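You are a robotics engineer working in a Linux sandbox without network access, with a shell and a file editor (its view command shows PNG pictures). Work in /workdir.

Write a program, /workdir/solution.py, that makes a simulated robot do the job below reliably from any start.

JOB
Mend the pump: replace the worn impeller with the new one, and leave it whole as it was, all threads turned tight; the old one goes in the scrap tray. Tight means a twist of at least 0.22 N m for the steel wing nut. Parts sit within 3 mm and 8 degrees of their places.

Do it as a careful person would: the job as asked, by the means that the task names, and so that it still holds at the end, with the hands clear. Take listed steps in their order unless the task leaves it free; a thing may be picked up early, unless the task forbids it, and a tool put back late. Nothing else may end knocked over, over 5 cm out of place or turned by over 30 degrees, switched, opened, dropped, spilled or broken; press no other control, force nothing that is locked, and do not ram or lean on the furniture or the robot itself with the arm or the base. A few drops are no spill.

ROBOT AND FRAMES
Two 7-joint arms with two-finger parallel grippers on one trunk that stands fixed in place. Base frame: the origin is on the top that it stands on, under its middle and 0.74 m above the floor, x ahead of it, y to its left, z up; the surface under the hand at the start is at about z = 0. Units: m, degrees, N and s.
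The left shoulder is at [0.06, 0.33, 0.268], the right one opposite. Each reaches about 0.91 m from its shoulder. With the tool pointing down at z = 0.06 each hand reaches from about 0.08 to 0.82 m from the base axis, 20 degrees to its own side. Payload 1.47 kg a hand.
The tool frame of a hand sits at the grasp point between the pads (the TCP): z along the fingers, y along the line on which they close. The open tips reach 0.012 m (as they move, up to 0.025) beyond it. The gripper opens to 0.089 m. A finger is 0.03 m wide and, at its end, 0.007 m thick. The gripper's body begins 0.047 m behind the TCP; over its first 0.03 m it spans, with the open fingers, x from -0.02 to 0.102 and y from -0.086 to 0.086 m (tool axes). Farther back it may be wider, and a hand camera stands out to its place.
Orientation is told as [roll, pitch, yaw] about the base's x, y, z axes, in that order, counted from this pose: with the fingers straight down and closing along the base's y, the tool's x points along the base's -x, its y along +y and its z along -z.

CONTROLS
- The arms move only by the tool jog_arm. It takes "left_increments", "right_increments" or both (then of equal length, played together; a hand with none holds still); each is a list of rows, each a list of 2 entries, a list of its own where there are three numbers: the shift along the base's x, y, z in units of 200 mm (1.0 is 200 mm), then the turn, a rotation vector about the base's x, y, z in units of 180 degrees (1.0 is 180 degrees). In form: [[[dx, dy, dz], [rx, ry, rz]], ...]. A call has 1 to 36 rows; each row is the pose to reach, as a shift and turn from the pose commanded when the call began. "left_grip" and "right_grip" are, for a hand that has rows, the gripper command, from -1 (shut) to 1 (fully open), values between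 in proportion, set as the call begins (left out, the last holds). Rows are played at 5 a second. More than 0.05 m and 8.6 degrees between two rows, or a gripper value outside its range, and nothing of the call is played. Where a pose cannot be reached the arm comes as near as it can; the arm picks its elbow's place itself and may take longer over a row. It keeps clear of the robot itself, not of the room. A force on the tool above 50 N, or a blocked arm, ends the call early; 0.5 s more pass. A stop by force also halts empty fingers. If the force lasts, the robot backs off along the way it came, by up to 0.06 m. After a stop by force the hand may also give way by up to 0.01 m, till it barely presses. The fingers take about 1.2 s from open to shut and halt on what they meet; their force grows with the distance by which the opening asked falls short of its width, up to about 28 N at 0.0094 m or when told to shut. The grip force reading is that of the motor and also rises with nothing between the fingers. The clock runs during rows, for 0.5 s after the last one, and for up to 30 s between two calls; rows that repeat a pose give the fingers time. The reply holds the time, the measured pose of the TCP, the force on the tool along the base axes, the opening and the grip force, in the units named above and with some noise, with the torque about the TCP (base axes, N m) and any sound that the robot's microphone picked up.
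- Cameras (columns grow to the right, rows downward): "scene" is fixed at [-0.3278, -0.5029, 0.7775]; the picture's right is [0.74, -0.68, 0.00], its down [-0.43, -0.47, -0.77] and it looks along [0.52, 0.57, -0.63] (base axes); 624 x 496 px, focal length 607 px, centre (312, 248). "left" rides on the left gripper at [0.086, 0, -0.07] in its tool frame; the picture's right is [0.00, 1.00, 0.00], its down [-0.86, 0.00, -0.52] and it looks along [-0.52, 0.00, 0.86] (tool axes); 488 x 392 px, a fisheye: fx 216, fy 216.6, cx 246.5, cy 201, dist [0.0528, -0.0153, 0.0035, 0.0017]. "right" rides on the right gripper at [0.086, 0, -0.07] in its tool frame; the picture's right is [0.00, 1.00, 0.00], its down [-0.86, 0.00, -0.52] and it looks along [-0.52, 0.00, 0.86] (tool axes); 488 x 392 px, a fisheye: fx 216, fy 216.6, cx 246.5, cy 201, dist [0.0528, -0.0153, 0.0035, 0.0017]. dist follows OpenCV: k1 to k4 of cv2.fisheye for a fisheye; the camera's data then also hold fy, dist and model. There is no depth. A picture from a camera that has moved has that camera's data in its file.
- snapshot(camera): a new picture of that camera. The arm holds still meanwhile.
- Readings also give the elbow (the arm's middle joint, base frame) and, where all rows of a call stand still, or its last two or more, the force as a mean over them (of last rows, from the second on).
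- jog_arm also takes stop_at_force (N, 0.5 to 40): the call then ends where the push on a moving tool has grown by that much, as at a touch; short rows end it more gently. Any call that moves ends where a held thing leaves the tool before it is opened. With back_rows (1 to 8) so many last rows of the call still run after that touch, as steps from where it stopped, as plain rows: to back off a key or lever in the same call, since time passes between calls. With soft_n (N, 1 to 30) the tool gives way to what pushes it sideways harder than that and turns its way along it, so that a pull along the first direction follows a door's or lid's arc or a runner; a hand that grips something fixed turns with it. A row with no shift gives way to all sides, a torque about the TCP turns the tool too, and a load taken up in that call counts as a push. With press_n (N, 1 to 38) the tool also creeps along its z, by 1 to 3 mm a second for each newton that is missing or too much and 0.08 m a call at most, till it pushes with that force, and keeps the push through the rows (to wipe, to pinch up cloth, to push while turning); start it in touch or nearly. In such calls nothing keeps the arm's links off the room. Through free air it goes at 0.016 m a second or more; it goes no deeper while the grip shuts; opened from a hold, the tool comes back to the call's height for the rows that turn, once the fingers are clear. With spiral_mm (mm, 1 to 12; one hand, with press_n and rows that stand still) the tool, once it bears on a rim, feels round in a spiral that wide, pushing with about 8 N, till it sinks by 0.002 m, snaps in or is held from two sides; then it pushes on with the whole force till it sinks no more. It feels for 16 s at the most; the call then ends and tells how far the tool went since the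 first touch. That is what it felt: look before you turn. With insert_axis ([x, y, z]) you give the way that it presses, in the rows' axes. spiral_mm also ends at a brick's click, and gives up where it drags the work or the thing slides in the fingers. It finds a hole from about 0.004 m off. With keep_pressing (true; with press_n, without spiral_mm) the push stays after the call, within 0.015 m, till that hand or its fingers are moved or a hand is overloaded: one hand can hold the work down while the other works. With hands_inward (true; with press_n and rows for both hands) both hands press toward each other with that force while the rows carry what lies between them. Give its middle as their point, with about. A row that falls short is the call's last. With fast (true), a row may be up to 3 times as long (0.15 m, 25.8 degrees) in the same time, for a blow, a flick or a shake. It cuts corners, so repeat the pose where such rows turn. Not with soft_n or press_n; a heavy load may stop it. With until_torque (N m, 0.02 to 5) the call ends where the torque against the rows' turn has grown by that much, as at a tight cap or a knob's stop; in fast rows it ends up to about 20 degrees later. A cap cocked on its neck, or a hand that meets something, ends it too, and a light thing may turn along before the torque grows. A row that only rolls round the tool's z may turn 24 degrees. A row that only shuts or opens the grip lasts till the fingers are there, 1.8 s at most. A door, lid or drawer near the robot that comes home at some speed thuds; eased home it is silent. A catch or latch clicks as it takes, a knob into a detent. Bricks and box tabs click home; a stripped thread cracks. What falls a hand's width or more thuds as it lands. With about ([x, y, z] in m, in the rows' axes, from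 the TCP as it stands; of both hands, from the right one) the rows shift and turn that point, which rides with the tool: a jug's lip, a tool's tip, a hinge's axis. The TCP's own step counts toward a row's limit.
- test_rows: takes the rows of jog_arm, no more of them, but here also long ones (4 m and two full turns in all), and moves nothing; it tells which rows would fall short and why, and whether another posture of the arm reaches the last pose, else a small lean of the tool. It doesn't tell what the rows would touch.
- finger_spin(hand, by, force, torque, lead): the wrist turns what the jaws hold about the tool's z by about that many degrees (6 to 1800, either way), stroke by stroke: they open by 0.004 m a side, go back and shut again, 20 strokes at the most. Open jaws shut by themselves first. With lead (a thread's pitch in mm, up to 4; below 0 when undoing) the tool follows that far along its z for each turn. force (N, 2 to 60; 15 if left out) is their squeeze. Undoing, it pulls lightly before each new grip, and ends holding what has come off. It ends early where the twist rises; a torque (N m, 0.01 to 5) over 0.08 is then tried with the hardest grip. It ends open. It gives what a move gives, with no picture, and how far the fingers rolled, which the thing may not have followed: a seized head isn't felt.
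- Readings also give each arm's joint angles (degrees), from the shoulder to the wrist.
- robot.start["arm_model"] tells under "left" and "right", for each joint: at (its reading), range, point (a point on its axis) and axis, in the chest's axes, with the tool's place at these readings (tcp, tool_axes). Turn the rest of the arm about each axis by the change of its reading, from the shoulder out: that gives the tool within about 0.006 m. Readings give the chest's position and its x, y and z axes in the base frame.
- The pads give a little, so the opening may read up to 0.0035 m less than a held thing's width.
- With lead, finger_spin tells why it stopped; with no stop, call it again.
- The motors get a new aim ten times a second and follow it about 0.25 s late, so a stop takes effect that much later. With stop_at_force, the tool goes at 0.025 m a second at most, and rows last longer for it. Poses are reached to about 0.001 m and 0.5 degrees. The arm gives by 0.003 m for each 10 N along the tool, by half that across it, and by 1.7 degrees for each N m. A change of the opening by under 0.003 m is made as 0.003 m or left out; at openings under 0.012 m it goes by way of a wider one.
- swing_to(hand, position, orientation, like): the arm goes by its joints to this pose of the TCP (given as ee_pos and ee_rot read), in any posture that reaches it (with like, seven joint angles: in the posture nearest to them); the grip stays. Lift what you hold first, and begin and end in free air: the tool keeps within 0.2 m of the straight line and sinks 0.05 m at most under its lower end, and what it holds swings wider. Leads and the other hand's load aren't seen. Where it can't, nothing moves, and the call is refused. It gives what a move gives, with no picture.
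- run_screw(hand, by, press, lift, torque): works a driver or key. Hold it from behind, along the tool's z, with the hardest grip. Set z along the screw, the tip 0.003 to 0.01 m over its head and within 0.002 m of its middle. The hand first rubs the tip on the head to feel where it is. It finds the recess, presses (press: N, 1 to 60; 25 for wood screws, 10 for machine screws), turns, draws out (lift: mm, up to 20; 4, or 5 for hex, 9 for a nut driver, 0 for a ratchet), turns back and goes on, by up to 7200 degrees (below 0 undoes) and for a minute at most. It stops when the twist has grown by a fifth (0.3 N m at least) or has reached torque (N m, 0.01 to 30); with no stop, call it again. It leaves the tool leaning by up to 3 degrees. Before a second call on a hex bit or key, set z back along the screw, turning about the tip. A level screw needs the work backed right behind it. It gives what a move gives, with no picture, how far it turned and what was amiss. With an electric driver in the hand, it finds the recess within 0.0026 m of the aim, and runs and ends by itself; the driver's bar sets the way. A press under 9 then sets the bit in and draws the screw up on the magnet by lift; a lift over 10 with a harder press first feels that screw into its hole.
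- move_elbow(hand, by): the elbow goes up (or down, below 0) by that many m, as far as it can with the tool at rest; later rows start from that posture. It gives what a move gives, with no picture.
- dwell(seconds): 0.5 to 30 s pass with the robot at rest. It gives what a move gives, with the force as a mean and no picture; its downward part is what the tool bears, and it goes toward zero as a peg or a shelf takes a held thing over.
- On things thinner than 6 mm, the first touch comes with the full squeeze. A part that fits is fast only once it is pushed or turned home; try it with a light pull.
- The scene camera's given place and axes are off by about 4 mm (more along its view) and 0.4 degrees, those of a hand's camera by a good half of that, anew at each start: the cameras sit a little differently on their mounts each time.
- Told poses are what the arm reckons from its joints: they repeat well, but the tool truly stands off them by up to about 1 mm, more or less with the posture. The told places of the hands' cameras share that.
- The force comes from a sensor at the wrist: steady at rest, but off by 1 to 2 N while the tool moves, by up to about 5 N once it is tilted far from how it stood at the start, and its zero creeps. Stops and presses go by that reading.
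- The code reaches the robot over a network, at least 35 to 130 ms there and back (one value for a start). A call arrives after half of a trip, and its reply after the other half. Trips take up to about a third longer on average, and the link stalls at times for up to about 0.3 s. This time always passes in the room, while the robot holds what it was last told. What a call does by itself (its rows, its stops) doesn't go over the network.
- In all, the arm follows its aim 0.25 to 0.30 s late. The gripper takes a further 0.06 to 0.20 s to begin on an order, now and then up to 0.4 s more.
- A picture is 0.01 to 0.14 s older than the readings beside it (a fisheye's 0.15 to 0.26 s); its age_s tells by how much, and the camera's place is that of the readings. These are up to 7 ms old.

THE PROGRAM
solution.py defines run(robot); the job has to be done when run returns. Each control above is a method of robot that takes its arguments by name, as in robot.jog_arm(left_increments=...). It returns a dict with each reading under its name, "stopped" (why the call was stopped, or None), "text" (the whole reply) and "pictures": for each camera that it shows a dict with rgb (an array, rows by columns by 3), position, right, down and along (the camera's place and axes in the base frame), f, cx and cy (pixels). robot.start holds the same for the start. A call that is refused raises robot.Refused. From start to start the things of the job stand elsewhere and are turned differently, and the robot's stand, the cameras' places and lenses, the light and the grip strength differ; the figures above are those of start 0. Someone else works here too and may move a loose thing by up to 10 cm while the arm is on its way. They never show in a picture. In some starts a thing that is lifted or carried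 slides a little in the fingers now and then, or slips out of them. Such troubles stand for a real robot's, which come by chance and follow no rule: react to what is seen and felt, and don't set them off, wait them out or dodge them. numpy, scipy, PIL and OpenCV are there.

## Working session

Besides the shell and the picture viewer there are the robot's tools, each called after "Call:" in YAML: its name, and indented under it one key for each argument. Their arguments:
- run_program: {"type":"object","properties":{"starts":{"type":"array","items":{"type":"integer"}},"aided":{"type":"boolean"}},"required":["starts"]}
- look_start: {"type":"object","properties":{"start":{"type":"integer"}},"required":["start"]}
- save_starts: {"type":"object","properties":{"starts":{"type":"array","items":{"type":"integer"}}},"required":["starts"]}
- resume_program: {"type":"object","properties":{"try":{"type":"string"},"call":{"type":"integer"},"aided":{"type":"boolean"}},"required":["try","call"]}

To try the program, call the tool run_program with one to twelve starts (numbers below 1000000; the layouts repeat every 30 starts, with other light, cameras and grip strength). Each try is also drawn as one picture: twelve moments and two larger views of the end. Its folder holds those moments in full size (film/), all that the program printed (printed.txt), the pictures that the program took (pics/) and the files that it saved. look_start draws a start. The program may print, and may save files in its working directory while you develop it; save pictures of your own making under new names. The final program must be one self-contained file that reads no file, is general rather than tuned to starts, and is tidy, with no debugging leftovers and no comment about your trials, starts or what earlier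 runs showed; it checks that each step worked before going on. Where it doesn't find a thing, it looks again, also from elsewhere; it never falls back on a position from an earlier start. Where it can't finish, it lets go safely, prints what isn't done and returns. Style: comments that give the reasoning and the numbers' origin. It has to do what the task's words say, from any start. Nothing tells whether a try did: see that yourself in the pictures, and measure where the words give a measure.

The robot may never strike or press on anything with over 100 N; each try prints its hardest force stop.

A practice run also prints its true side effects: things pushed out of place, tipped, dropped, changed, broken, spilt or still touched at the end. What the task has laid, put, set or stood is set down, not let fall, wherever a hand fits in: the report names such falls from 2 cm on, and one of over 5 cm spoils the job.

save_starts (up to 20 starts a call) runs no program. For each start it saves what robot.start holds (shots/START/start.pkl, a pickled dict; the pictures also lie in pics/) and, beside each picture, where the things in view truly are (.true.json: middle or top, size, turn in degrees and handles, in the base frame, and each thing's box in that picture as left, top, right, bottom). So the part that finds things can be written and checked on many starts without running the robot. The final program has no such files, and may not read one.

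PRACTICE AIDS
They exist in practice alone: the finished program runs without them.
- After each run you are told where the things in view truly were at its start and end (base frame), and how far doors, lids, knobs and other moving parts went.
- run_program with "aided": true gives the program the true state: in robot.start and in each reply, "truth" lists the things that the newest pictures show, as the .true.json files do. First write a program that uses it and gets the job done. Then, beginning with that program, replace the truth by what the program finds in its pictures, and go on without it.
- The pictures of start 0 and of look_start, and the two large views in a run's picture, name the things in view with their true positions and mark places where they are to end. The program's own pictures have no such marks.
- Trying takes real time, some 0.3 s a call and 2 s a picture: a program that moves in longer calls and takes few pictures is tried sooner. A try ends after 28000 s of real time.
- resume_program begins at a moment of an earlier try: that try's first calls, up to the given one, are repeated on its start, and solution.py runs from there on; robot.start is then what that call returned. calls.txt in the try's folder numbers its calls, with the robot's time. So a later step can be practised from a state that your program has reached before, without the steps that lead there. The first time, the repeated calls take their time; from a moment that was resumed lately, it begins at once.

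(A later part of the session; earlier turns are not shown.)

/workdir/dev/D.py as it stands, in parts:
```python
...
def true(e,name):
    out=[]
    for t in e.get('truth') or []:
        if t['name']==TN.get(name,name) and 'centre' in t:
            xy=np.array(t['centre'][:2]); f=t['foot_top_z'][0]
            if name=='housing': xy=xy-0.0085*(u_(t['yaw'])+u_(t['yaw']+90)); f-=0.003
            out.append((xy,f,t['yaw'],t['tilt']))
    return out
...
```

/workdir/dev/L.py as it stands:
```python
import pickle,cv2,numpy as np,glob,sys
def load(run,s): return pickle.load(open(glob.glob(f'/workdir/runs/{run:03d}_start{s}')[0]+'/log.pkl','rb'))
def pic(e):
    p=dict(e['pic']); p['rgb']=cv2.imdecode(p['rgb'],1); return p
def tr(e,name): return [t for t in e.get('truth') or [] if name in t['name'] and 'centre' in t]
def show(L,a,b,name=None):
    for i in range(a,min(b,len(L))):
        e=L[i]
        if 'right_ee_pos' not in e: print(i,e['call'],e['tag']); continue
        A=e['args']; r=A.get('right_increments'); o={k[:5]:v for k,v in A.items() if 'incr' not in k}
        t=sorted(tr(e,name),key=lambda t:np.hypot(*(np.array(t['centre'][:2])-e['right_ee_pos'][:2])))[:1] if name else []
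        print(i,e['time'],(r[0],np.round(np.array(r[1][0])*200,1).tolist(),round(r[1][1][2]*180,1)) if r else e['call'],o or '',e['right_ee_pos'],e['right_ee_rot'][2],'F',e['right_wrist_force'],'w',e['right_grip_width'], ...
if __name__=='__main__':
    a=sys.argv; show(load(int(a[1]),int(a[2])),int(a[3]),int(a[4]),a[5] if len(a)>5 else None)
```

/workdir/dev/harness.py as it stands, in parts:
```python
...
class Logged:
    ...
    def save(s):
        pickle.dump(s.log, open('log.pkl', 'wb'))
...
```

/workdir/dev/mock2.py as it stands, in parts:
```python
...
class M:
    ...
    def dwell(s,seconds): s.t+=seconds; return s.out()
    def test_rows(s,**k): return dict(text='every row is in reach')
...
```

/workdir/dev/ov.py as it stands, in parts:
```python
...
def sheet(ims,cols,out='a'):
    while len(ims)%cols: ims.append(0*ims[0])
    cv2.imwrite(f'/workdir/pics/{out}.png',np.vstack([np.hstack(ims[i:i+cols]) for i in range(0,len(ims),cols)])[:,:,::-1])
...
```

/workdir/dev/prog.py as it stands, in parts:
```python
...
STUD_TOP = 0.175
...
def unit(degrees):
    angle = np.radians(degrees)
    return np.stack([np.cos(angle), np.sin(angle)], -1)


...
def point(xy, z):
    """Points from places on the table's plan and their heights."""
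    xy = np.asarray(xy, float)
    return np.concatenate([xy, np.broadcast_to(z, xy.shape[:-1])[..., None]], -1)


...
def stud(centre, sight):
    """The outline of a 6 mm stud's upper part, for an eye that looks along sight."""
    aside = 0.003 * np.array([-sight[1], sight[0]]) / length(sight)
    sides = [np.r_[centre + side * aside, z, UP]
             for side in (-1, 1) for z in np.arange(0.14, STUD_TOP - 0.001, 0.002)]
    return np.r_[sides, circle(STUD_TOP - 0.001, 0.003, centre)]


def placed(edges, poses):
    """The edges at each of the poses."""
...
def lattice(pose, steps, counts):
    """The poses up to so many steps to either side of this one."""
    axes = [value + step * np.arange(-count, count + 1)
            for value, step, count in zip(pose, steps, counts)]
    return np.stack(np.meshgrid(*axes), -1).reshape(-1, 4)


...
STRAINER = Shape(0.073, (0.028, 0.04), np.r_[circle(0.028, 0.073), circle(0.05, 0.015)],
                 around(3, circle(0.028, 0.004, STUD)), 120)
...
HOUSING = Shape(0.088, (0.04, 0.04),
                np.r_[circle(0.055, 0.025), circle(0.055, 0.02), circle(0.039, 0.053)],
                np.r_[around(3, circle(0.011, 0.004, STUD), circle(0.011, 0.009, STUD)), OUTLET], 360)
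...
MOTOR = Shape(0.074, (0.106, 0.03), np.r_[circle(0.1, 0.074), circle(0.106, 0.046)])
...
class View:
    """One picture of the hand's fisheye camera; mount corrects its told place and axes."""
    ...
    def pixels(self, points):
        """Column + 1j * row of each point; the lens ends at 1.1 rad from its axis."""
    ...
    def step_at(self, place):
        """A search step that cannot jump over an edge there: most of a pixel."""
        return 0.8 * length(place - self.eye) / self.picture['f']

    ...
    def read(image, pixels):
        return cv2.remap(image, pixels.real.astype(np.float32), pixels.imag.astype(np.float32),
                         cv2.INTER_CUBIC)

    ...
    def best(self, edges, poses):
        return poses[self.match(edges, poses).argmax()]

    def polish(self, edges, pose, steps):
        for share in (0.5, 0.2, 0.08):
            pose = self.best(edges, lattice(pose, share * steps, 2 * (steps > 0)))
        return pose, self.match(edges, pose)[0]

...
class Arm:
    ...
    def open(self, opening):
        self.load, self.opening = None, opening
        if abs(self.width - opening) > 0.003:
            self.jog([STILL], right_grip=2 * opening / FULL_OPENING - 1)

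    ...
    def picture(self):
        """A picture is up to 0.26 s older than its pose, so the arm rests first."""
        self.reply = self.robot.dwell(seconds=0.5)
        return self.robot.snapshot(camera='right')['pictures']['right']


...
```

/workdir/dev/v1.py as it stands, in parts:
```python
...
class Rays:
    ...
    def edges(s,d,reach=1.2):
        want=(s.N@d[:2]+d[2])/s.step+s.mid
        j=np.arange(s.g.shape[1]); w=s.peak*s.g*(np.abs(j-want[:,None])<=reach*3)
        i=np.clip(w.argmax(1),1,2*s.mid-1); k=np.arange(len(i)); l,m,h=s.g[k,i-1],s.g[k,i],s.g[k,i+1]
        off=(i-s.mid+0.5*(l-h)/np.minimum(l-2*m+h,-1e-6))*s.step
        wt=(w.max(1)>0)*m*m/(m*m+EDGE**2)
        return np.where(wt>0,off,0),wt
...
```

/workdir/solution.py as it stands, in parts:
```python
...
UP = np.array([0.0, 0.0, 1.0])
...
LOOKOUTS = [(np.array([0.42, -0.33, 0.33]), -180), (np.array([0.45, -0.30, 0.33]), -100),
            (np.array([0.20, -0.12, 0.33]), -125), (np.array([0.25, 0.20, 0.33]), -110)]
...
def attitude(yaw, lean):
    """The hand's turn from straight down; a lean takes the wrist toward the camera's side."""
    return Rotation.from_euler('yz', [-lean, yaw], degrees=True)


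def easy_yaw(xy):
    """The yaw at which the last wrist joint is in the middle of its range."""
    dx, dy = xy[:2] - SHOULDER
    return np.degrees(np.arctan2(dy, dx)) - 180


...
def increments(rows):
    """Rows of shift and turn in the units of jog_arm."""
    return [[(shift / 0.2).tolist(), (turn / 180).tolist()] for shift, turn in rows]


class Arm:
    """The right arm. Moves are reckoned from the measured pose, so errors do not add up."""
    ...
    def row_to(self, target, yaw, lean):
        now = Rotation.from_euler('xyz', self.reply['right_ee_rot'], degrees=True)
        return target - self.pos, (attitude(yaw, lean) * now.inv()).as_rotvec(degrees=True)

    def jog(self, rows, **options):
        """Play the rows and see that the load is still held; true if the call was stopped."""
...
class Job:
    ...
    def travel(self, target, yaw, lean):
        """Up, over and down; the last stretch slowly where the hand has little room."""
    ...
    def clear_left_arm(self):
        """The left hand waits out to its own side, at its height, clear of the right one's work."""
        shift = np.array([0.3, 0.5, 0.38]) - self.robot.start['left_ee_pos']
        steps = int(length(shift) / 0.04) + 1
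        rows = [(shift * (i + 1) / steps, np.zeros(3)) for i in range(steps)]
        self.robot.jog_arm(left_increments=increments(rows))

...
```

```bash
cd /workdir; python - <<'E'
import sys; sys.path.insert(0,'dev')
from L import *
for run in (19,20):
  for d in sorted(glob.glob(f'/workdir/runs/{run:03d}_start*')):
    s=int(d.split('start')[1]); L=load(run,s)
    for i,e in enumerate(L):
        if any('left the tool' in x for x in e['text']):
            j=i
            while L[j]['args'].get('right_grip')!=-1: j-=1
            print(run,s,i,e['tag'],'grip t',L[j]['time'],L[j]['right_ee_pos'],'| before',L[i-1]['time'],L[i-1]['right_ee_pos'],'| after',e['time'],e['right_ee_pos'],e['args']['right_increments'][0],[x[:90] for x in e['text']])
E
grep -n "" runs/020_start1/steps.txt | sed -n 10,20p | cut -c1-120; python dev/L.py 20 1 196 226 nut | grep -v snapshot| grep -v dwell | cut -c1-200 | tail -14
```

```text
19 16 497 held housing grip t 766.6 [0.2194, 0.2195, 0.0676] | before 766.6 [0.2194, 0.2195, 0.0676] | after 767.9 [0.2195, 0.2194, 0.1381] 2 ['stopped in row 2 (right hand): the held thing left the tool; the commanded pose is now the']
19 20 312 onpump wear ring grip t 507.9 [0.1753, 0.0502, 0.1757] | before 510.9 [0.1754, 0.0497, 0.313] | after 513.6 [0.2998, -0.28, 0.3131] 9 ['heard: thud', 'stopped in row 9 (right hand): the held thing left the tool; the commanded pose is now the']
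10:112/189s take off the second wing nut [0.1752, 0.0511] -0.14
11:117/197s   see second wing nut [0.144, 0.1049, 0.167, -89.5417] 1.89 True
12:182/307s Trouble: the second wing nut slipped out of the fingers
13:189/315s   see strainer [0.1752, 0.0508, 0.139, 0.0] 1.46 True
14:196/324s   see second wing nut [0.3727, -0.1427, 0.0, 64.0186] 0.35 False
15:206/334s   see second wing nut [0.1769, 0.06, 0.167, -46.4692] 0.51 False
16:212/341s   see second wing nut [0.263, -0.3372, 0.0, 82.2229] 0.44 False
17:222/354s   see second wing nut [0.4007, -0.2888, 0.0, 40.1898] 2.17 True
18:228/360s   see second wing nut [0.4006, -0.2892, 0.0, 33.532] 1.59 True
19:244/382s   see second wing nut [0.4891, -0.2595, 0.0, 47.6995] 1.83 True
20:244/382s take off the third wing nut [0.1754, 0.0511] -0.29
206 test_rows take off the second wing nut
207 334.8 (2, [15.4, -7.3, 46.9], -0.0)  [0.2345, 0.0221, 0.3102] 154.5 F [-0.4, -0.2, 0.7] w 0.0416  ([0.144, -0.003], 0.167, -90.0, 0)
208 338.4 (15, [13.5, -375.8, -0.2], 101.9)  [0.2478, -0.3532, 0.3094] -102.1 F [-0.6, -0.5, 0.4] w 0.0416  ([0.343, -0.233], -0.005, 166.0, 90)
209 340.2 (6, [0.2, -0.5, -212.9], -0.3)  [0.2477, -0.3532, 0.0966] -102.7 F [-0.6, -0.4, 0.4] w 0.0416  ([0.343, -0.233], -0.005, 166.0, 90)
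212 test_rows take off the second wing nut
213 343.2 (6, [0.0, 0.0, 213.1], -0.0)  [0.2477, -0.3535, 0.3093] -102.7 F [-0.5, -0.4, 0.3] w 0.0416  ([0.343, -0.233], -0.005, 166.0, 90)
214 346.0 (7, [136.3, 206.2, 15.7], 22.1)  [0.3849, -0.1477, 0.3254] -80.6 F [-0.6, -0.4, 0.5] w 0.0416  ([0.343, -0.233], -0.005, 166.0, 90)
217 test_rows take off the second wing nut
218 350.1 (9, [4.8, -152.4, -15.4], -60.1)  [0.3895, -0.3009, 0.3103] -140.7 F [-0.6, -0.6, 0.9] w 0.0416  ([0.4, -0.289], 0.0, -139.0, 0)
219 352.7 (6, [0.1, 0.8, -213.8], -0.0)  [0.3896, -0.2981, 0.0966] -140.6 F [-0.8, -0.9, 0.6] w 0.0416  ([0.4, -0.289], 0.0, -139.0, 0)
222 test_rows take off the second wing nut
223 355.4 (4, [0.0, 0.0, 133.4], 0.0)  [0.3891, -0.2985, 0.2296] -140.5 F [-0.5, -1.0, 0.9] w 0.0416  ([0.4, -0.289], 0.0, -139.0, 0)
224 357.0 (5, [11.6, 9.7, 0.4], -34.3)  [0.4009, -0.2889, 0.2305] -175.1 F [-0.5, -0.6, 0.4] w 0.0416  ([0.4, -0.289], 0.0, -139.0, 0)
225 358.4 (4, [-0.2, 0.1, -134.0], 0.3)  [0.401, -0.2888, 0.0963] -174.5 F [-0.8, -0.5, 0.6] w 0.0416  ([0.4, -0.289], 0.0, -139.0, 0)Traceback (most recent call last):
  File "<stdin>", line 10, in <module>
KeyError: 'time'
```

```bash
cd /workdir; cat > dev/ev.py <<'E'
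from D import *
np.set_printoptions(precision=1,suppress=True,linewidth=200)
run=int(sys.argv[1]); R={}
for d in sorted(glob.glob(f'/workdir/runs/{run:03d}_start*')):
    s=int(d.split('start')[1]); L=load(run,s); motor=None
    for i,e in enumerate(L):
        for name,pose,score,ok in e.get('fits',[]):
            n='wing nut' if 'nut' in name else 'pump motor' if name=='motor' else name
            ts=true(e,n)
            if not ts: continue
            t=min(ts,key=lambda t:np.linalg.norm(t[0]-pose[:2])); err=(pose[:2]-t[0])*1e3
            near=np.linalg.norm(err)<8 and abs(t[1]-pose[2])<0.008 and t[3]<10
            if ok and near: R.setdefault((n,pose[2]>0.05),[]).append((*err,score,s,i))
            elif ok or near: print('ODD',s,i,e['tag'],name,np.round(err),round(score,2),ok,t[1],t[3])
for k,v in sorted(R.items()):
    v=np.array(v); w=v[np.argmax(np.linalg.norm(v[:,:2]-v[:,:2].mean(0),axis=1))]
    print(k,len(v),'mean',v[:,:2].mean(0),'sd',v[:,:2].std(0),'worst',w,'minscore',round(v[:,2].min(),2))
E
python dev/ev.py 20; sed -n 34,56p runs/020_start24/steps.txt | cut -c1-100; python - <<'E'
import sys; sys.path.insert(0,'dev')
from D import *
L=load(20,24); last=None
for i,e in enumerate(L):
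    m=tr(e,'pump motor')
    if m and (m[0]['centre'],m[0]['yaw'])!=last and i<560: last=(m[0]['centre'],m[0]['yaw']); print(i,e['tag'],last)
for run in (19,20):
  for d in sorted(glob.glob(f'/workdir/runs/{run:03d}_start*')):
    s=int(d.split('start')[1]); L=[e for e in load(run,s) if 'right_ee_pos' in e and 'time' in e]
    for i,e in enumerate(L):
        if any('left the tool' in x for x in e['text']):
            j=i
            while L[j]['args'].get('right_grip')!=-1: j-=1
            print(run,s,e['tag'],'grip t',L[j]['time'],L[j]['right_ee_pos'][2],'| before',L[i-1]['time'],L[i-1]['right_ee_pos'][2],'| after',e['time'],e['right_ee_pos'][2])
E
```

```text
('housing', np.False_) 41 mean [ 0.1 -0.2] sd [1.1 0.8] worst [  2.6  -0.3   1.5  29.  356. ] minscore 1.15
('housing', np.True_) 20 mean [ 0.1 -0.1] sd [0.6 0.9] worst [  1.6  -1.2   2.   29.  313. ] minscore 1.69
('impeller cap', np.False_) 25 mean [ 0.5 -0.1] sd [0.7 0.9] worst [ -1.1  -1.8   2.7  18.  354. ] minscore 1.52
('impeller cap', np.True_) 41 mean [0.7 0.4] sd [0.7 0.5] worst [ -0.5  -0.3   1.5  18.  504. ] minscore 1.38
('new impeller', np.False_) 13 mean [0.6 0.2] sd [0.7 0.5] worst [  1.9  -0.4   1.8  29.  419. ] minscore 1.5
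('new impeller', np.True_) 14 mean [0.5 0. ] sd [0.5 0.5] worst [ -0.3  -1.1   1.8  18.  410. ] minscore 1.46
('pump motor', np.False_) 11 mean [0.7 0.6] sd [0.7 0.5] worst [  1.6   1.7   1.8  24.  399. ] minscore 1.65
('strainer', np.False_) 20 mean [0.8 0.1] sd [0.8 0.8] worst [  0.3  -2.    1.6  18.  286. ] minscore 0.97
('strainer', np.True_) 87 mean [0.5 0.2] sd [1.5 1.2] worst [ 4.3  1.5  1.2 24.  32. ] minscore 0.9
('wear ring', np.False_) 20 mean [ 0.2 -0.3] sd [0.6 0.7] worst [ -1.8  -2.    2.6  18.  307. ] minscore 1.65
('wear ring', np.True_) 20 mean [ 0.4 -0.5] sd [0.6 0.7] worst [  0.4   1.2   1.8  17.  522. ] minscore 1.69
('wing nut', np.False_) 63 mean [0.8 0.2] sd [0.8 0.7] worst [ -1.5  -0.6   1.8  18.  189. ] minscore 1.35
('wing nut', np.True_) 128 mean [0.9 0.9] sd [0.7 0.9] worst [  5.3   2.2   0.8  23.  779. ] minscore 0.81
('worn impeller', np.False_) 17 mean [0.3 0.2] sd [0.6 0.7] worst [  0.9  -1.1   1.4  18.  381. ] minscore 1.07
('worn impeller', np.True_) 11 mean [ 0.6 -0. ] sd [0.6 0.5] worst [  1.8  -0.5   1.1  29.  387. ] minscore 1.0
412/658s   see new impeller [0.073, -0.1503, 0.0, -25.3031] 1.67 True
423/661s   see new impeller [0.0732, -0.15, 0.0, -25.4919] 1.62 True
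440/692s   see new impeller [0.1763, 0.0009, 0.112, -28.5338] 1.69 True
440/692s put on the impeller cap [0.1762, 0.0011] 0.5
447/700s   see impeller cap [0.2611, 0.1302, 0.0, -0.5] 2.62 True
468/730s   see impeller cap [0.1767, 0.0013, 0.139, 0.0] 1.52 True
468/730s put on the housing [0.1765, 0.0014] 0.46
474/736s   see housing [0.2212, 0.2594, 0.0, 0.0048] 1.24 True
492/764s   see housing [0.1771, 0.0012, 0.1, 0.0] 1.87 True
492/764s put on the wear ring [0.1767, 0.0014] 0.38
499/772s   see wear ring [0.2802, -0.1404, 0.0, 0.0] 1.96 True
519/817s   see wear ring [0.1764, -0.0014, 0.148, 0.0] 1.83 True
519/817s put on the strainer [0.1765, -0.0019] 3.53
526/825s   see strainer [0.4309, -0.2788, 0.0, -0.4172] 1.27 True
538/870s Trouble: the strainer does not go on
552/894s   see wear ring [0.1756, -0.0008, 0.148, 0.0] 1.88 True
559/904s   see strainer [0.4303, -0.2798, 0.0, 2.5215] 1.25 True
576/945s   see strainer [0.1752, 0.0005, 0.139, 0.0] 1.36 True
576/945s put on the first wing nut [0.175, 0.0008] 3.09
583/954s   see first wing nut [0.3515, -0.399, 0.0, -147.6763] 1.94 True
586/959s Trouble: the fingers shut to 0.0 m, not on the first wing nut
594/970s   see strainer [0.1753, 0.0005, 0.139, 0.0] 1.34 True
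601/978s   see first wing nut [0.3523, -0.3973, 0.0, -119.7172] 0.56 False
8 find the pump, the tray and the new impeller ([0.175, 0.0, 0.088], -90.0)
536 put on the strainer ([0.174, 0.0, 0.088], -88.0)
19 16 held housing grip t 766.6 0.0676 | before 766.6 0.0676 | after 767.9 0.1381
19 20 onpump wear ring grip t 507.9 0.1757 | before 510.9 0.313 | after 513.6 0.3131
19 22 heldpump strainer grip t 809.5 0.0572 | before 811.7 0.1266 | after 813.5 0.3168
19 7 onpump wing nut grip t 156.5 0.2012 | before 167.4 0.094 | after 170.4 0.0442
20 1 take off the second wing nut grip t 298.7 0.2015 | before 304.4 0.3129 | after 307.4 0.313
20 18 put on the housing grip t 704.4 0.0653 | before 704.4 0.0653 | after 706.3 0.2694
```

```bash
cd /workdir; python dev/L.py 20 24 505 519 ring | cut -c1-250; python - <<'E'
import sys; sys.path.insert(0,'dev')
from D import *
L=load(20,24)
for i in (491,518): print(i,[(t['name'],t['centre'],t['yaw']) for t in L[i]['truth'] if t['name'].startswith(('pump','wear')) and 'centre' in t])
# all spirals and nut starts
for d in sorted(glob.glob(f'/workdir/runs/020_start*')):
    s=int(d.split('start')[1]); L=load(20,s); o=[]
    for i,e in enumerate(L):
        if 'spiral_mm' in e['args']: o.append((i,e['tag'][11:],L[i-1]['right_ee_pos'][2],e['right_ee_pos'][2]))
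    print(s,o,[L[i-2]['right_ee_pos'][2] for i,e in enumerate(L) if e['args'].get('until_torque')==0.15 and abs(e['args']['right_increments'][1][1][2]*180+220)<0.01])
E
```

```text
505 782.2 (8, [0.0, 0.0, 285.1], -0.0)  [0.2801, -0.1416, 0.3129] -124.5 F [0.5, 0.1, -1.0] w 0.056  ([0.28, -0.141], 0.285, -90.0, 1)
506 783.9 (5, [-103.4, 143.0, 0.1], -0.1)  [0.1761, 0.0025, 0.3139] -124.2 F [0.2, 0.1, -0.9] w 0.056  ([0.176, 0.003], 0.285, -90.0, 1)
507 789.5 (4, [0.6, -1.1, -122.9], -0.4) {'stop_': 6} [0.1772, 0.0011, 0.1901] -124.7 F [0.4, 0.0, -1.0] w 0.056  ([0.177, 0.001], 0.162, -90.0, 0)
508 790.3 (1, [-0.3, 0.2, 0.6], 0.1)  [0.1771, 0.0012, 0.1904] -124.7 F [0.4, -0.2, -1.1] w 0.056  ([0.177, 0.001], 0.162, -90.0, 0)
509 791.2 (1, [-0.3, 0.1, 0.4], 0.1)  [0.1773, 0.0007, 0.191] -124.7 F [0.6, -0.1, -1.0] w 0.056  ([0.177, 0.001], 0.163, -90.0, 1)
510 792.1 (1, [-0.4, 0.5, 0.0], 0.1)  [0.1762, 0.0016, 0.1915] -124.7 F [0.4, -0.1, -1.0] w 0.056  ([0.176, 0.002], 0.163, -90.0, 1)
511 793.8 (7, [-0.0, -0.0, -19.5], 0.0) {'stop_': 4} [0.1762, 0.0015, 0.181] -124.7 F [0.5, -0.3, -1.0] w 0.056 [' the force on the tool chang'] ([0.176, 0.002], 0.153, -90.0, 0)
512 811.4 (2, [0.0, 0.0, 0.0], 0.0) {'press': 8, 'spira': 3, 'inser': [0, 0, -1]} [0.1761, -0.0007, 0.1755] -123.1 F [1.1, -0.7, 6.8] w 0.056 ['the right tool went since th'] ([0.176, -0.001], 0.148, -89.0, 0)
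513 812.5 (2, [-0.0, -0.0, -3.5], 0.0) {'stop_': 4} [0.1757, -0.001, 0.1757] -122.9 F [1.6, 1.7, 1.1] w 0.056 [' the force on the tool chang'] ([0.176, -0.001], 0.148, -89.0, 0)
514 813.8 (1, [0.0, 0.0, 0.0], 0.0) {'right': 0.6179775280898876} [0.1752, -0.002, 0.1757] -123.0 F [0.6, -0.2, 0.4] w 0.0716  ([0.176, -0.001], 0.148, -89.0, 0)
515 814.8 (2, [0.0, 0.0, 45.0], 0.0)  [0.175, -0.0021, 0.2208] -122.9 F [0.5, 0.0, 0.3] w 0.0716  ([0.176, -0.001], 0.148, -89.0, 0)
516 815.9 (2, [1.7, 3.5, 39.2], 13.5)  [0.1761, 0.0016, 0.2597] -109.4 F [0.4, -0.1, 0.2] w 0.0716  ([0.176, -0.001], 0.148, -89.0, 0)
517 817.0 dwell {'secon': 0.5} [0.1766, 0.0013, 0.2598] -109.4 F [0.6, 0.0, 0.3] w 0.0716  ([0.176, -0.001], 0.148, -89.0, 0)
518 snapshot put on the wear ring
491 [('pump gasket', [0.176, 0.001, 0.102], -90.0), ('pump housing', [0.185, -0.008, 0.129], -90.0), ('wear ring', [0.28, -0.14, 0.007], -90.0), ('pump strainer', [0.429, -0.279, 0.025], -90.0), ('pump motor', [0.175, 0.0, 0.088], -90.0), ('pump leaflet', [0.45, 0.027, 0.133], -86.0)]
518 [('pump gasket', [0.176, 0.001, 0.102], -90.0), ('pump housing', [0.185, -0.008, 0.129], -90.0), ('wear ring', [0.176, -0.001, 0.155], -89.0), ('pump strainer', [0.429, -0.279, 0.025], -90.0), ('pump motor', [0.175, 0.0, 0.088], -90.0), ('pump leaflet', [0.45, 0.027, 0.133], -86.0)]
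1 [] []
15 [] []
17 [(515, 'wear ring', 0.1789, 0.1693)] [0.2015, 0.2011, 0.2012]
18 [(403, 'new impeller', 0.185, 0.1521), (427, 'impeller cap', 0.1718, 0.1655)] []
2 [(405, 'new impeller', 0.185, 0.1524), (597, 'second wing nut', 0.2043, 0.201)] [0.2007, 0.201, 0.2012]
21 [(410, 'new impeller', 0.1852, 0.152), (434, 'impeller cap', 0.1728, 0.166), (485, 'wear ring', 0.182, 0.1755), (507, 'strainer', 0.1989, 0.1983), (528, 'first wing nut', 0.2034, 0.2006), (632, 'second wing nut', 0.2032, 0.2005), (700, 'third wing nut', 0.2036, 0.2005)] [0.2006, 0.2024, 0.2005, 0.2005]
23 [(461, 'housing', 0.2316, 0.1647), (658, 'third wing nut', 0.2031, 0.202)] [0.2014, 0.2018, 0.2021]
24 [(432, 'new impeller', 0.1856, 0.1531), (512, 'wear ring', 0.181, 0.1755), (534, 'strainer', 0.2086, 0.2079), (536, 'strainer', 0.2079, 0.2034), (569, 'strainer', 0.2004, 0.1959), (621, 'first wing nut', 0.2039, 0.201)] [0.201, 0.2014, 0.2015]
25 [(406, 'new impeller', 0.1627, 0.1522), (562, 'strainer', 0.1991, 0.1958)] []
27 [(451, 'impeller cap', 0.1731, 0.1667)] []
29 [(430, 'new impeller', 0.1852, 0.1518), (453, 'impeller cap', 0.1718, 0.1661)] []
3 [] [0.201, 0.201, 0.2011]
```

```bash
cd /workdir; sed -n 319,324p runs/020_start17/calls.txt | cut -c1-150; cat > dev/x1.py <<'E'
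def run(robot):
    L = Logged(robot); arm = Arm(L); arm.opening = 0.066
    def g(tag):
        t = [t for t in arm.reply.get('truth') or L.truth if 'gasket' in t['name']]
        print(tag, arm.reply['time'], np.round(arm.pos, 3), t and (t[0]['centre'], t[0]['tilt']), flush=True)
        return bool(t) and t[0]['centre'][2] > 0.01
    arm.reply = L.dwell(seconds=0.5); g('start')
    arm.reply = L.dwell(seconds=30); g('30 s')
    arm.reply = L.dwell(seconds=30); g('60 s')
    for step in (0.01, 0.02, 0.03, 0.035, 0.04, 0.045):
        for rep in range(2):
            for sign in (-1, 1):
                n = int(0.14 / step + 0.5)
                arm.jog([(UP * sign * step * (i + 1), np.zeros(3)) for i in range(n)])
                if not g('step %.3f %d' % (step, sign)):
                    L.save(); return
    L.save()
E
cat src/[a-e]_*.py dev/harness.py dev/x1.py > solution.py
```

```text
319 532.6 s jog_arm
320 533.6 s jog_arm
321 535.2 s jog_arm
322 536.6 s jog_arm
323 539.4 s jog_arm
324 541.5 s jog_arm
```

Call:
resume_program:
  try: "020_start17"
  call: 321
  aided: true

```text
start 17: the program ran to its end; ended at 601 s after 4 calls; force stops 0; side effects: su volute is still touched; picture: runs/021_start17/film.png
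truly, at the start (base frame, m): pump gasket middle [0.175, 0.05, 0.101], turned -90.0 degrees; new impeller middle [0.136, -0.203, 0.013], turned 20.0 degrees; pump housing middle [0.184, 0.042, 0.129], turned -90.0 degrees; pump strainer middle [0.175, 0.05, 0.164], turned -90.0 degrees; steel wing nut middle [0.237, 0.05, 0.177], turned -90.0 degrees; steel wing nut middle [0.144, 0.104, 0.177], turned -90.0 degrees; steel wing nut middle [0.144, -0.004, 0.177], turned -90.0 degrees; scrap tray top [0.298, -0.19, 0.004], turned 114.0 degrees; pump leaflet middle [0.446, 0.214, 0.133], turned -89.0 degrees; scrap tray middle [0.298, -0.19, 0.014], turned -66.0 degrees; pump motor middle [0.175, 0.05, 0.088], turned -90.0 degrees; slide box middle [0.28, -0.46, 0.01], turned -94.0 degrees
truly, at the end (base frame, m): pump gasket middle [0.227, 0.219, 0.002], turned -96.0 degrees; new impeller middle [0.136, -0.203, 0.013], turned 20.0 degrees; pump housing middle [0.22, 0.221, 0.094], turned -90.0 degrees; wear ring middle [0.451, -0.261, 0.007], turned -91.0 degrees; pump strainer middle [0.44, -0.11, 0.025], turned -90.0 degrees; impeller cap middle [0.175, 0.05, 0.145], turned -90.0 degrees; steel wing nut middle [0.31, -0.049, 0.01], turned -178.0 degrees; steel wing nut middle [0.349, -0.32, 0.01], turned -140.0 degrees; steel wing nut middle [0.42, -0.36, 0.01], turned -144.0 degrees; worn impeller middle [0.175, 0.05, 0.125], turned -90.0 degrees; scrap tray top [0.298, -0.19, 0.004], turned 114.0 degrees; pump motor middle [0.175, 0.05, 0.088], turned -90.0 degrees; pump leaflet middle [0.446, 0.214, 0.133], turned -89.0 degrees; scrap tray middle [0.298, -0.19, 0.014], turned -66.0 degrees
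truly, parts that move: green mailer left lid wing turns from 90 (shut) to 0 (open) degrees: 0 at the start, 0 to 0 on the way, 0 at the end; green mailer left inner wall turns from 90 (shut) to 0 (open) degrees: -0 at the start, -0 to -0 on the way, -0 at the end; green mailer left back ear turns from 90 (shut) to 0 (open) degrees: 0 at the start, 0 to 0 on the way, 0 at the end; green mailer left wall top turns from 90 (shut) to 0 (open) degrees: -0 at the start, -0 to -0 on the way, -0 at the end; green mailer left outer wall turns from 90 (shut) to 0 (open) degrees: -0 at the start, -0 to -0 on the way, -0 at the end; green mailer tuck flap turns from 90 (shut) to 0 (open) degrees: -0 at the start, -0 to -0 on the way, -0 at the end
start 536.3 [0.21 0.23 0.27] ([0.21, 0.23, 0.206], 0)
30 s 566.9 [0.21 0.23 0.27] ([0.227, 0.219, 0.002], 0)
60 s 597.4 [0.21 0.23 0.27] ([0.227, 0.219, 0.002], 0)
step 0.010 -1 600.9 [0.21 0.23 0.13] ([0.227, 0.219, 0.002], 0)
```

```bash
cd /workdir; cat > dev/cr.py <<'E'
from D import *
from prog import *
import ov
def view(e): return View(pic(e),e.get('mount',np.zeros(6)))
def crop(v,c,half,size=300,gam=0.75,edges=None,label=''):
    g=c+np.stack(np.meshgrid(np.linspace(half,-half,size),np.linspace(half,-half,size),indexing='ij'),-1)@np.array([[1,0,0],[0,1,0]])
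    im=v.read(v.picture['rgb'].astype(np.float32),v.pixels(g)); im=(255*(np.clip(im,0,255)/255)**gam).astype(np.uint8).copy()
    if edges is not None:
        p=edges[:,:3]; q=v.eye+(p-v.eye)*((c[2]-v.eye[2])/(p[:,2:]-v.eye[2]))
        for x,y,_ in q:
            i,j=int((c[0]+half-x)/2/half*size),int((c[1]+half-y)/2/half*size)
            if 0<=i<size-1 and 0<=j<size-1: im[i:i+2,j:j+2]=[0,255,0]
    cv2.putText(im,label,(3,14),0,0.45,(255,255,0),1); return im
E
cd dev; cat > s15.py <<'E'
from cr import *
ims=[]
L=load(20,1); m=[e['mount'] for e in L if 'mount' in e][-1]
S=[(i,e) for i,e in enumerate(L) if 'pic' in e and i>181]
c=np.array([0.343,-0.233,0.007])
S=sorted(S,key=lambda a:np.linalg.norm(np.array(a[1]['pic']['position'])-c))[:5]
for i,e in S: e['mount']=m; ims.append(crop(view(e),c,0.03,label=f"{i} {np.round(np.array(e['pic']['position'])-c,2)}"))
print([t for t in S[0][1]['truth'] if 'nut' in t['name'] and t['tilt']>20])
for s,tag in ((3,'take off the housing'),(3,'put on the housing'),(17,'put on the housing'),(29,'take off the housing'),(2,'take off the housing')):
    L=load(20,s)
    for i,e in [(i,e) for i,e in enumerate(L) if e['tag']==tag and 'fits' in e][:2]:
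        p=e['fits'][0][1]; ims.append(crop(view(e),p[:3],0.085,label=f'{s} {i}'))
ov.sheet(ims,5)
E
python s15.py
```

```text
[{'name': 'steel wing nut', 'centre': [0.343, -0.233, 0.007], 'size': [0.035, 0.015, 0.02], 'yaw': 166.0, 'tilt': 90, 'foot_top_z': [-0.005, 0.02]}]
```

View /workdir/pics/a.png

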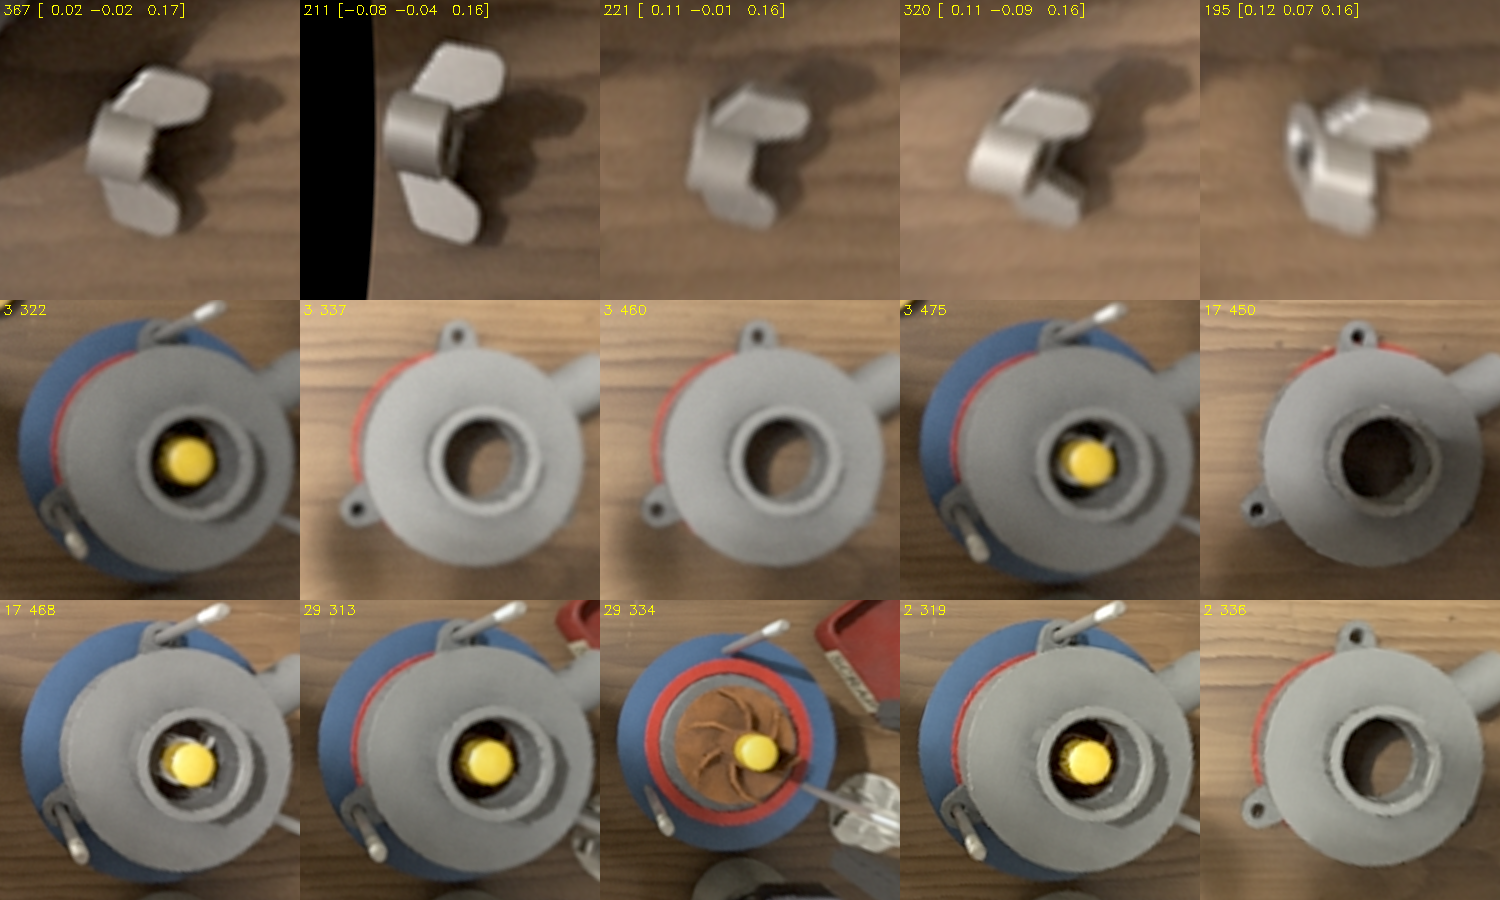

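```bash
cd /workdir/dev; cat > s16.py <<'E'
from cr import *
np.set_printoptions(precision=2,suppress=True,linewidth=200)
R={}
seat=dict(strainer=(STRAINER,0.139),housing=(HOUSING,0.1),motor=(MOTOR,0))
for s in (1,2,3,15,17,18,21,23,24,25,27,29):
    L=load(20,s); rows=[]
    for i,e in enumerate(L):
        if i<33 or 'fits' not in e: continue
        name,pose,score,ok=e['fits'][0]
        if not ok or 'nut' in name or (pose[2]<0.05 and name!='motor'): continue
        nuts=[t for t in true(e,'wing nut') if t[1]>0.16]
        if nuts: continue
        m=true(e,'pump motor'); 
        if not m: m=true(e,'strainer') if name=='strainer' else []
        if not m: continue
        v=view(e); xy=pose[:2]
        st=np.vstack([stud(c,xy+c-v.eye[:2]) for c in 0.062*unit(120*np.arange(3))])
        step=v.step_at(point(xy,STUD_TOP)); steps=np.array([step,step,0,0.7])
        p0=v.best(st,lattice((*xy,0,0),(0,0,0,0.25),(0,0,0,240)))
        a,_=v.polish(st,p0,steps); a[:2]=(a[:2]+xy)/2
        ks={'strainer':['strainer'],'wear ring':['housing','motor'],'housing':['housing','motor']}.get(name,['motor'])
        ed=np.vstack([st]+[placed(seat[k][0].rims,(0,0,seat[k][1],0))[0] for k in ks])
        b,_=v.polish(ed,v.best(ed,lattice(p0,steps,(5,5,0,6))),steps)
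        ed=np.vstack([st,placed(MOTOR.rims,(0,0,0,0))[0]]) if name!='strainer' else ed
        c,_=v.polish(ed,v.best(ed,lattice(p0,steps,(5,5,0,6))),steps)
        t=np.r_[m[0][0],m[0][2]+90]
        rows.append((name,[np.r_[(p[:2]-t[:2])*1e3,p[3]-t[2]] for p in (a,b,c,np.r_[xy,0,t[2]])],s,i))
    base=np.median([r[1][0] for r in rows if r[0] in('impeller cap','new impeller','worn impeller','motor')] or [r[1][0] for r in rows],0)*[1,1,0]
    for r in rows: R.setdefault(r[0],[]).append(np.array(r[1])-base)
for k,v in R.items():
    v=np.array(v); print(k,len(v))
    for j,n in enumerate(('old','new','motor','part')): print('   ',n,'mean',v[:,j].mean(0),'sd',v[:,j].std(0),'max',abs(v[:,j]).max(0))
E
time python s16.py
```

```text
strainer 24
    old mean [-0.13 -0.44  0.03] sd [0.42 0.31 0.28] max [1.36 1.03 0.52]
    new mean [-0.12 -0.45 -0.08] sd [0.42 0.31 0.33] max [1.24 1.06 0.8 ]
    motor mean [-0.12 -0.45 -0.08] sd [0.42 0.31 0.33] max [1.24 1.06 0.8 ]
    part mean [-0.11 -0.62  0.  ] sd [0.41 0.49 0.  ] max [1.19 1.54 0.  ]
wear ring 20
    old mean [ 0.03 -0.6   0.09] sd [0.43 0.7  1.01] max [0.96 2.97 4.18]
    new mean [ 0.1  -0.05 -0.05] sd [0.34 0.24 0.38] max [1.12 0.41 0.88]
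    motor mean [ 0.01 -0.04  0.07] sd [0.3  0.22 0.32] max [1.15 0.35 0.82]
    part mean [-0.  -0.8  0. ] sd [0.62 0.79 0.  ] max [1.33 2.7  0.  ]
housing 20
    old mean [0.16 0.03 0.13] sd [0.29 0.29 0.33] max [0.82 0.72 0.89]
    new mean [0.16 0.03 0.04] sd [0.32 0.25 0.39] max [0.85 0.58 1.06]
    motor mean [0.01 0.07 0.21] sd [0.28 0.19 0.35] max [0.85 0.55 0.85]
    part mean [ 0.22 -0.01  0.  ] sd [0.37 0.48 0.  ] max [0.9  1.22 0.  ]
impeller cap 41
    old mean [ 0.08  0.01 -0.04] sd [0.25 0.13 0.33] max [1.22 0.32 0.89]
    new mean [ 0.07 -0.02  0.04] sd [0.24 0.16 0.31] max [1.21 0.45 0.75]
    motor mean [ 0.07 -0.02  0.04] sd [0.24 0.16 0.31] max [1.21 0.45 0.75]
    part mean [0.03 0.08 0.  ] sd [0.26 0.16 0.  ] max [1.29 0.48 0.  ]
worn impeller 11
    old mean [ 0.01 -0.27 -0.03] sd [0.32 0.19 0.3 ] max [0.89 0.58 0.53]
    new mean [ 0.22 -0.11 -0.05] sd [0.3  0.24 0.23] max [1.01 0.51 0.4 ]
    motor mean [ 0.22 -0.11 -0.05] sd [0.3  0.24 0.23] max [1.01 0.51 0.4 ]
    part mean [-0.15 -0.39  0.  ] sd [0.39 0.22 0.  ] max [0.96 0.8  0.  ]
motor 11
    old mean [-0.04  0.1   0.19] sd [0.24 0.16 0.32] max [0.41 0.42 0.71]
    new mean [-0.01  0.08  0.24] sd [0.21 0.18 0.28] max [0.45 0.42 0.8 ]
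    motor mean [-0.01  0.08  0.24] sd [0.21 0.18 0.28] max [0.45 0.42 0.8 ]
    part mean [-0.11  0.21  0.  ] sd [0.21 0.14 0.  ] max [0.42 0.42 0.  ]
new impeller 14
    old mean [ 0.03 -0.04 -0.02] sd [0.21 0.17 0.4 ] max [0.43 0.46 0.59]
    new mean [0.02 0.01 0.1 ] sd [0.24 0.14 0.34] max [0.45 0.28 0.66]
    motor mean [0.02 0.01 0.1 ] sd [0.24 0.14 0.34] max [0.45 0.28 0.66]
    part mean [-0.07 -0.04  0.  ] sd [0.24 0.24 0.  ] max [0.48 0.6  0.  ]
real	1m15.058s
user	1m9.952s
sys	0m7.343s
```

```bash
cd /workdir; python - <<'E'
import sys; sys.path.insert(0,'dev')
from D import *
for s in (25,2,3,17,21,24,18):
    L=load(20,s); o=[]; seen=set()
    for i,e in enumerate(L):
        if e['call']=='dwell' and np.hypot(e['right_ee_pos'][0]-0.175,e['right_ee_pos'][1]-0.03)<0.04 and e['tag'] not in seen:
            seen.add(e['tag']); o.append(int(e['right_joint angles'][2]))
    print(s,o)
L=load(20,25)
for i in (385,386,387,388,389,390,391,392,393,394,395,396,397,398,399,400,401,402,403,404):
    e=L[i]
    if e['call']=='jog_arm': print(i,e['tag'][:22],e['right_ee_pos'],e['right_ee_rot'],e['right_joint angles'],e['right_elbow'])
st=pickle.load(open('shots/0/start.pkl','rb')); print([j['range'] for j in st['arm_model']['right']['joints']] if 'joints' in st['arm_model']['right'] else st['arm_model']['right'])
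E
```

```text
25 [27, 47, 40, 32, 33, 39, 31, -63, -62, -43, -38, -36, -35]
2 [31, 50, 46, 39, 38, 39, 30, -63, -63, -47, -40, -34]
3 [31, 60, 52, 53, 120, 59, 52, -61, -35, -36, -39, -26]
17 [28, 46, 41, 35, 36, 41, 30, -62, -61, -49, -48, -38]
21 [26, 50, 31, 23, 27, 27, 23, -9, -56, -55, -37, -36, -26, -28]
24 [130, 147, 137, 132, 130, 131, 138, 152, 140, 139, 136, 136, 132, 134]
18 [29, 62, 60, 57, 60, 56, 44, 12, 16, 19]
385 put on the new impelle [0.1757, 0.0485, 0.2595] [-0.1, 0.0, -106.9] [37.4, -18.2, 31.8, 127.3, 10.3, 68.6, -9.1] [0.0038, -0.3379, 0.5599]
387 put on the new impelle [0.0425, -0.1602, 0.2295] [0.2, 0.1, -68.9] [66.5, -73.0, 19.1, 161.8, 18.2, 90.0, -38.7] [-0.0622, -0.5671, 0.4011]
388 put on the new impelle [0.0416, -0.1607, 0.1281] [0.0, -0.3, -69.1] [72.8, -72.8, 27.9, 177.8, 27.4, 75.1, -37.0] [-0.042, -0.5769, 0.3991]
392 put on the new impelle [0.0415, -0.1609, 0.1277] [0.1, 0.1, -85.4] [69.4, -75.6, 31.7, 177.8, 31.4, 77.3, -23.9] [-0.062, -0.5761, 0.384]
395 put on the new impelle [0.0431, -0.1611, 0.0859] [-0.5, -0.2, -85.5] [130.5, -80.2, -53.4, 180.9, -53.0, 79.5, 36.7] [0.276, -0.518, 0.349]
396 put on the new impelle [0.0421, -0.1589, 0.0402] [-0.1, -0.4, -85.4] [140.8, -112.7, -90.2, 181.0, -89.4, 112.9, 47.4] [0.3029, -0.4602, 0.155]
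397 put on the new impelle [0.042, -0.159, 0.0402] [-0.1, -0.4, -85.3] [140.8, -112.7, -90.2, 181.0, -89.4, 112.9, 47.3] [0.302, -0.4601, 0.155]
398 put on the new impelle [0.042, -0.159, 0.0402] [-0.1, -0.4, -85.3] [140.7, -114.0, -90.7, 181.0, -89.9, 114.2, 47.3] [0.3, -0.4592, 0.1482]
399 put on the new impelle [0.042, -0.159, 0.0402] [-0.1, -0.4, -85.3] [140.7, -113.9, -90.7, 181.0, -89.9, 114.1, 47.3] [0.2999, -0.459, 0.149]
400 put on the new impelle [0.042, -0.159, 0.0402] [-0.1, -0.4, -85.3] [140.7, -113.9, -90.7, 181.0, -89.9, 114.1, 47.3] [0.2999, -0.459, 0.149]
401 put on the new impelle [0.0417, -0.1597, 0.2456] [0.1, 0.1, -85.3] [154.4, -83.5, -29.9, 156.6, -30.9, 103.8, 47.8] [0.3289, -0.43, 0.346]
402 put on the new impelle [0.1761, 0.0509, 0.2448] [-0.1, 0.2, -81.9] [164.8, -61.3, -64.1, 124.4, -52.2, 92.4, 18.8] [0.3101, -0.3489, 0.4288]
403 put on the new impelle [0.1752, 0.0494, 0.1955] [0.2, -0.3, -82.0] [164.7, -63.5, -69.5, 129.7, -57.1, 87.8, 20.5] [0.318, -0.3491, 0.415]
404 put on the new impelle [0.1761, 0.0502, 0.1949] [-0.2, 0.0, -82.0] [164.5, -63.8, -69.6, 129.7, -57.1, 87.5, 20.3] [0.319, -0.351, 0.4139]
{'at': [68.29, -37.32, -27.13, 118.26, -16.12, 95.55, -135.54], 'range': [[-175.0, 175.0], [-116.0, 118.0], [-175.0, 175.0], [-3.0, 181.0], [-175.0, 175.0], [-95.0, 178.0], [-175.0, 175.0]], 'point': [[0.06, -0.33, 0.0], [0.06, -0.33, 0.0], [-0.0057, -0.495, 0.2331], [0.0303, -0.4694, 0.2614], [0.2833, -0.251, 0.3692], [0.2833, -0.251, 0.3692], [0.3376, -0.1976, 0.2724]], 'axis': [[0.0, 0.0, 1.0], [-0.9291, 0.3699, 0.0], [-0.2242, -0.5632, 0.7953], [-0.6927, 0.6661, 0.2764], [0.7099, 0.6974, 0.0986], [-0.7008, 0.7134, 0.0001], [0.0012, 0.0014, -1.0]], 'slides': [False, False, False, False, False, False, False], 'tcp': [0.3378, -0.1974, 0.1226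], 'tool_axes': [[-1.0, -0.0006, -0.0012], [-0.0006, 1.0, 0.0014], [0.0012, 0.0014, -1.0]]}
```

```bash
cd /workdir; cat > dev/x2.py <<'E'
def run(robot):
    L = Logged(robot); J = Job(L); arm = J.arm; out = []
    J.clear_left_arm(); J.travel(*LOOKOUTS[0], 0.0)
    C = np.array([0.175, 0.05])
    J.travel(point(C, 0.3), easy_yaw(C), 0.0)
    def st(tag): r = arm.reply; out.append(f"{tag} {r['time']} {r['right_ee_pos']} {r['right_ee_rot']} {r['right_joint angles']} {r['right_elbow']}")
    st('over'); arm.reply = L.move_elbow(hand='right', by=0.3); st('up'); out.append(arm.reply['text'][-300:])
    try:
        arm.reply = L.move_elbow(hand='right', by=0.3); st('up2')
    except L.Refused as e: out.append('refused ' + str(e))
    for C in (np.array([0.175, 0.05]), np.array([0.175, 0.0])):
      for beta in (-60, 60, 180):
        for dy in (-60, -30, 0, 30, 60, 90):
            yaw = easy_yaw(C) + dy; res = ''
            xy = C + 0.05 * unit(beta)
            for lean in (70, 90, 105):
                tcp = point(xy, 0.195) - attitude(yaw, -lean).apply([0, 0, -0.02])
                rows = [arm.row_to(point(xy, 0.3), yaw, 0), arm.row_to(tcp + UP * 0.08, yaw, -lean), arm.row_to(tcp, yaw, -lean)]
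                t = L.test_rows(right_increments=increments(rows))['text']
                res += ' ok' if 'every row is in reach' in t else ' --'
            if C[1] > 0.01 or beta == -60: out.append(f'{C[1]} {beta} {dy} {res} ' + ('' if res[-2:] == 'ok' else t[:130].replace('\n', ' ')))
    open('out.txt', 'w').write('\n'.join(out))
E
cat src/[a-e]_*.py dev/harness.py dev/x2.py > solution.py
```

```text
(no output)
```

Call:
run_program:
  starts: [3]
  aided: true

```text
start 3: the program ran to its end; ended at 22 s after 115 calls; force stops 0; side effects: none; picture: runs/022_start3/film.png
truly, at the start (base frame, m): pump gasket middle [0.175, 0.05, 0.101], turned -90.0 degrees; new impeller middle [0.098, -0.216, 0.013], turned -166.0 degrees; pump housing middle [0.184, 0.042, 0.129], turned -90.0 degrees; pump strainer middle [0.175, 0.05, 0.164], turned -90.0 degrees; steel wing nut middle [0.237, 0.05, 0.177], turned -90.0 degrees; steel wing nut middle [0.144, 0.104, 0.177], turned -90.0 degrees; steel wing nut middle [0.144, -0.004, 0.177], turned -90.0 degrees; scrap tray top [0.245, -0.168, 0.004], turned 84.0 degrees; pump leaflet middle [0.479, 0.068, 0.133], turned -104.0 degrees; scrap tray middle [0.245, -0.168, 0.014], turned -96.0 degrees; slide box middle [0.28, -0.46, 0.01], turned -94.0 degrees; pump motor middle [0.175, 0.05, 0.088], turned -90.0 degrees
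truly, at the end (base frame, m): pump gasket middle [0.175, 0.05, 0.101], turned -90.0 degrees; new impeller middle [0.098, -0.216, 0.013], turned -166.0 degrees; pump housing middle [0.184, 0.042, 0.129], turned -90.0 degrees; pump strainer middle [0.175, 0.05, 0.164], turned -90.0 degrees; steel wing nut middle [0.237, 0.05, 0.177], turned -90.0 degrees; steel wing nut middle [0.144, 0.104, 0.177], turned -90.0 degrees; steel wing nut middle [0.144, -0.004, 0.177], turned -90.0 degrees; scrap tray top [0.245, -0.168, 0.004], turned 84.0 degrees; pump motor middle [0.175, 0.05, 0.088], turned -90.0 degrees; pump leaflet middle [0.479, 0.068, 0.133], turned -104.0 degrees; scrap tray middle [0.245, -0.168, 0.014], turned -96.0 degrees
```

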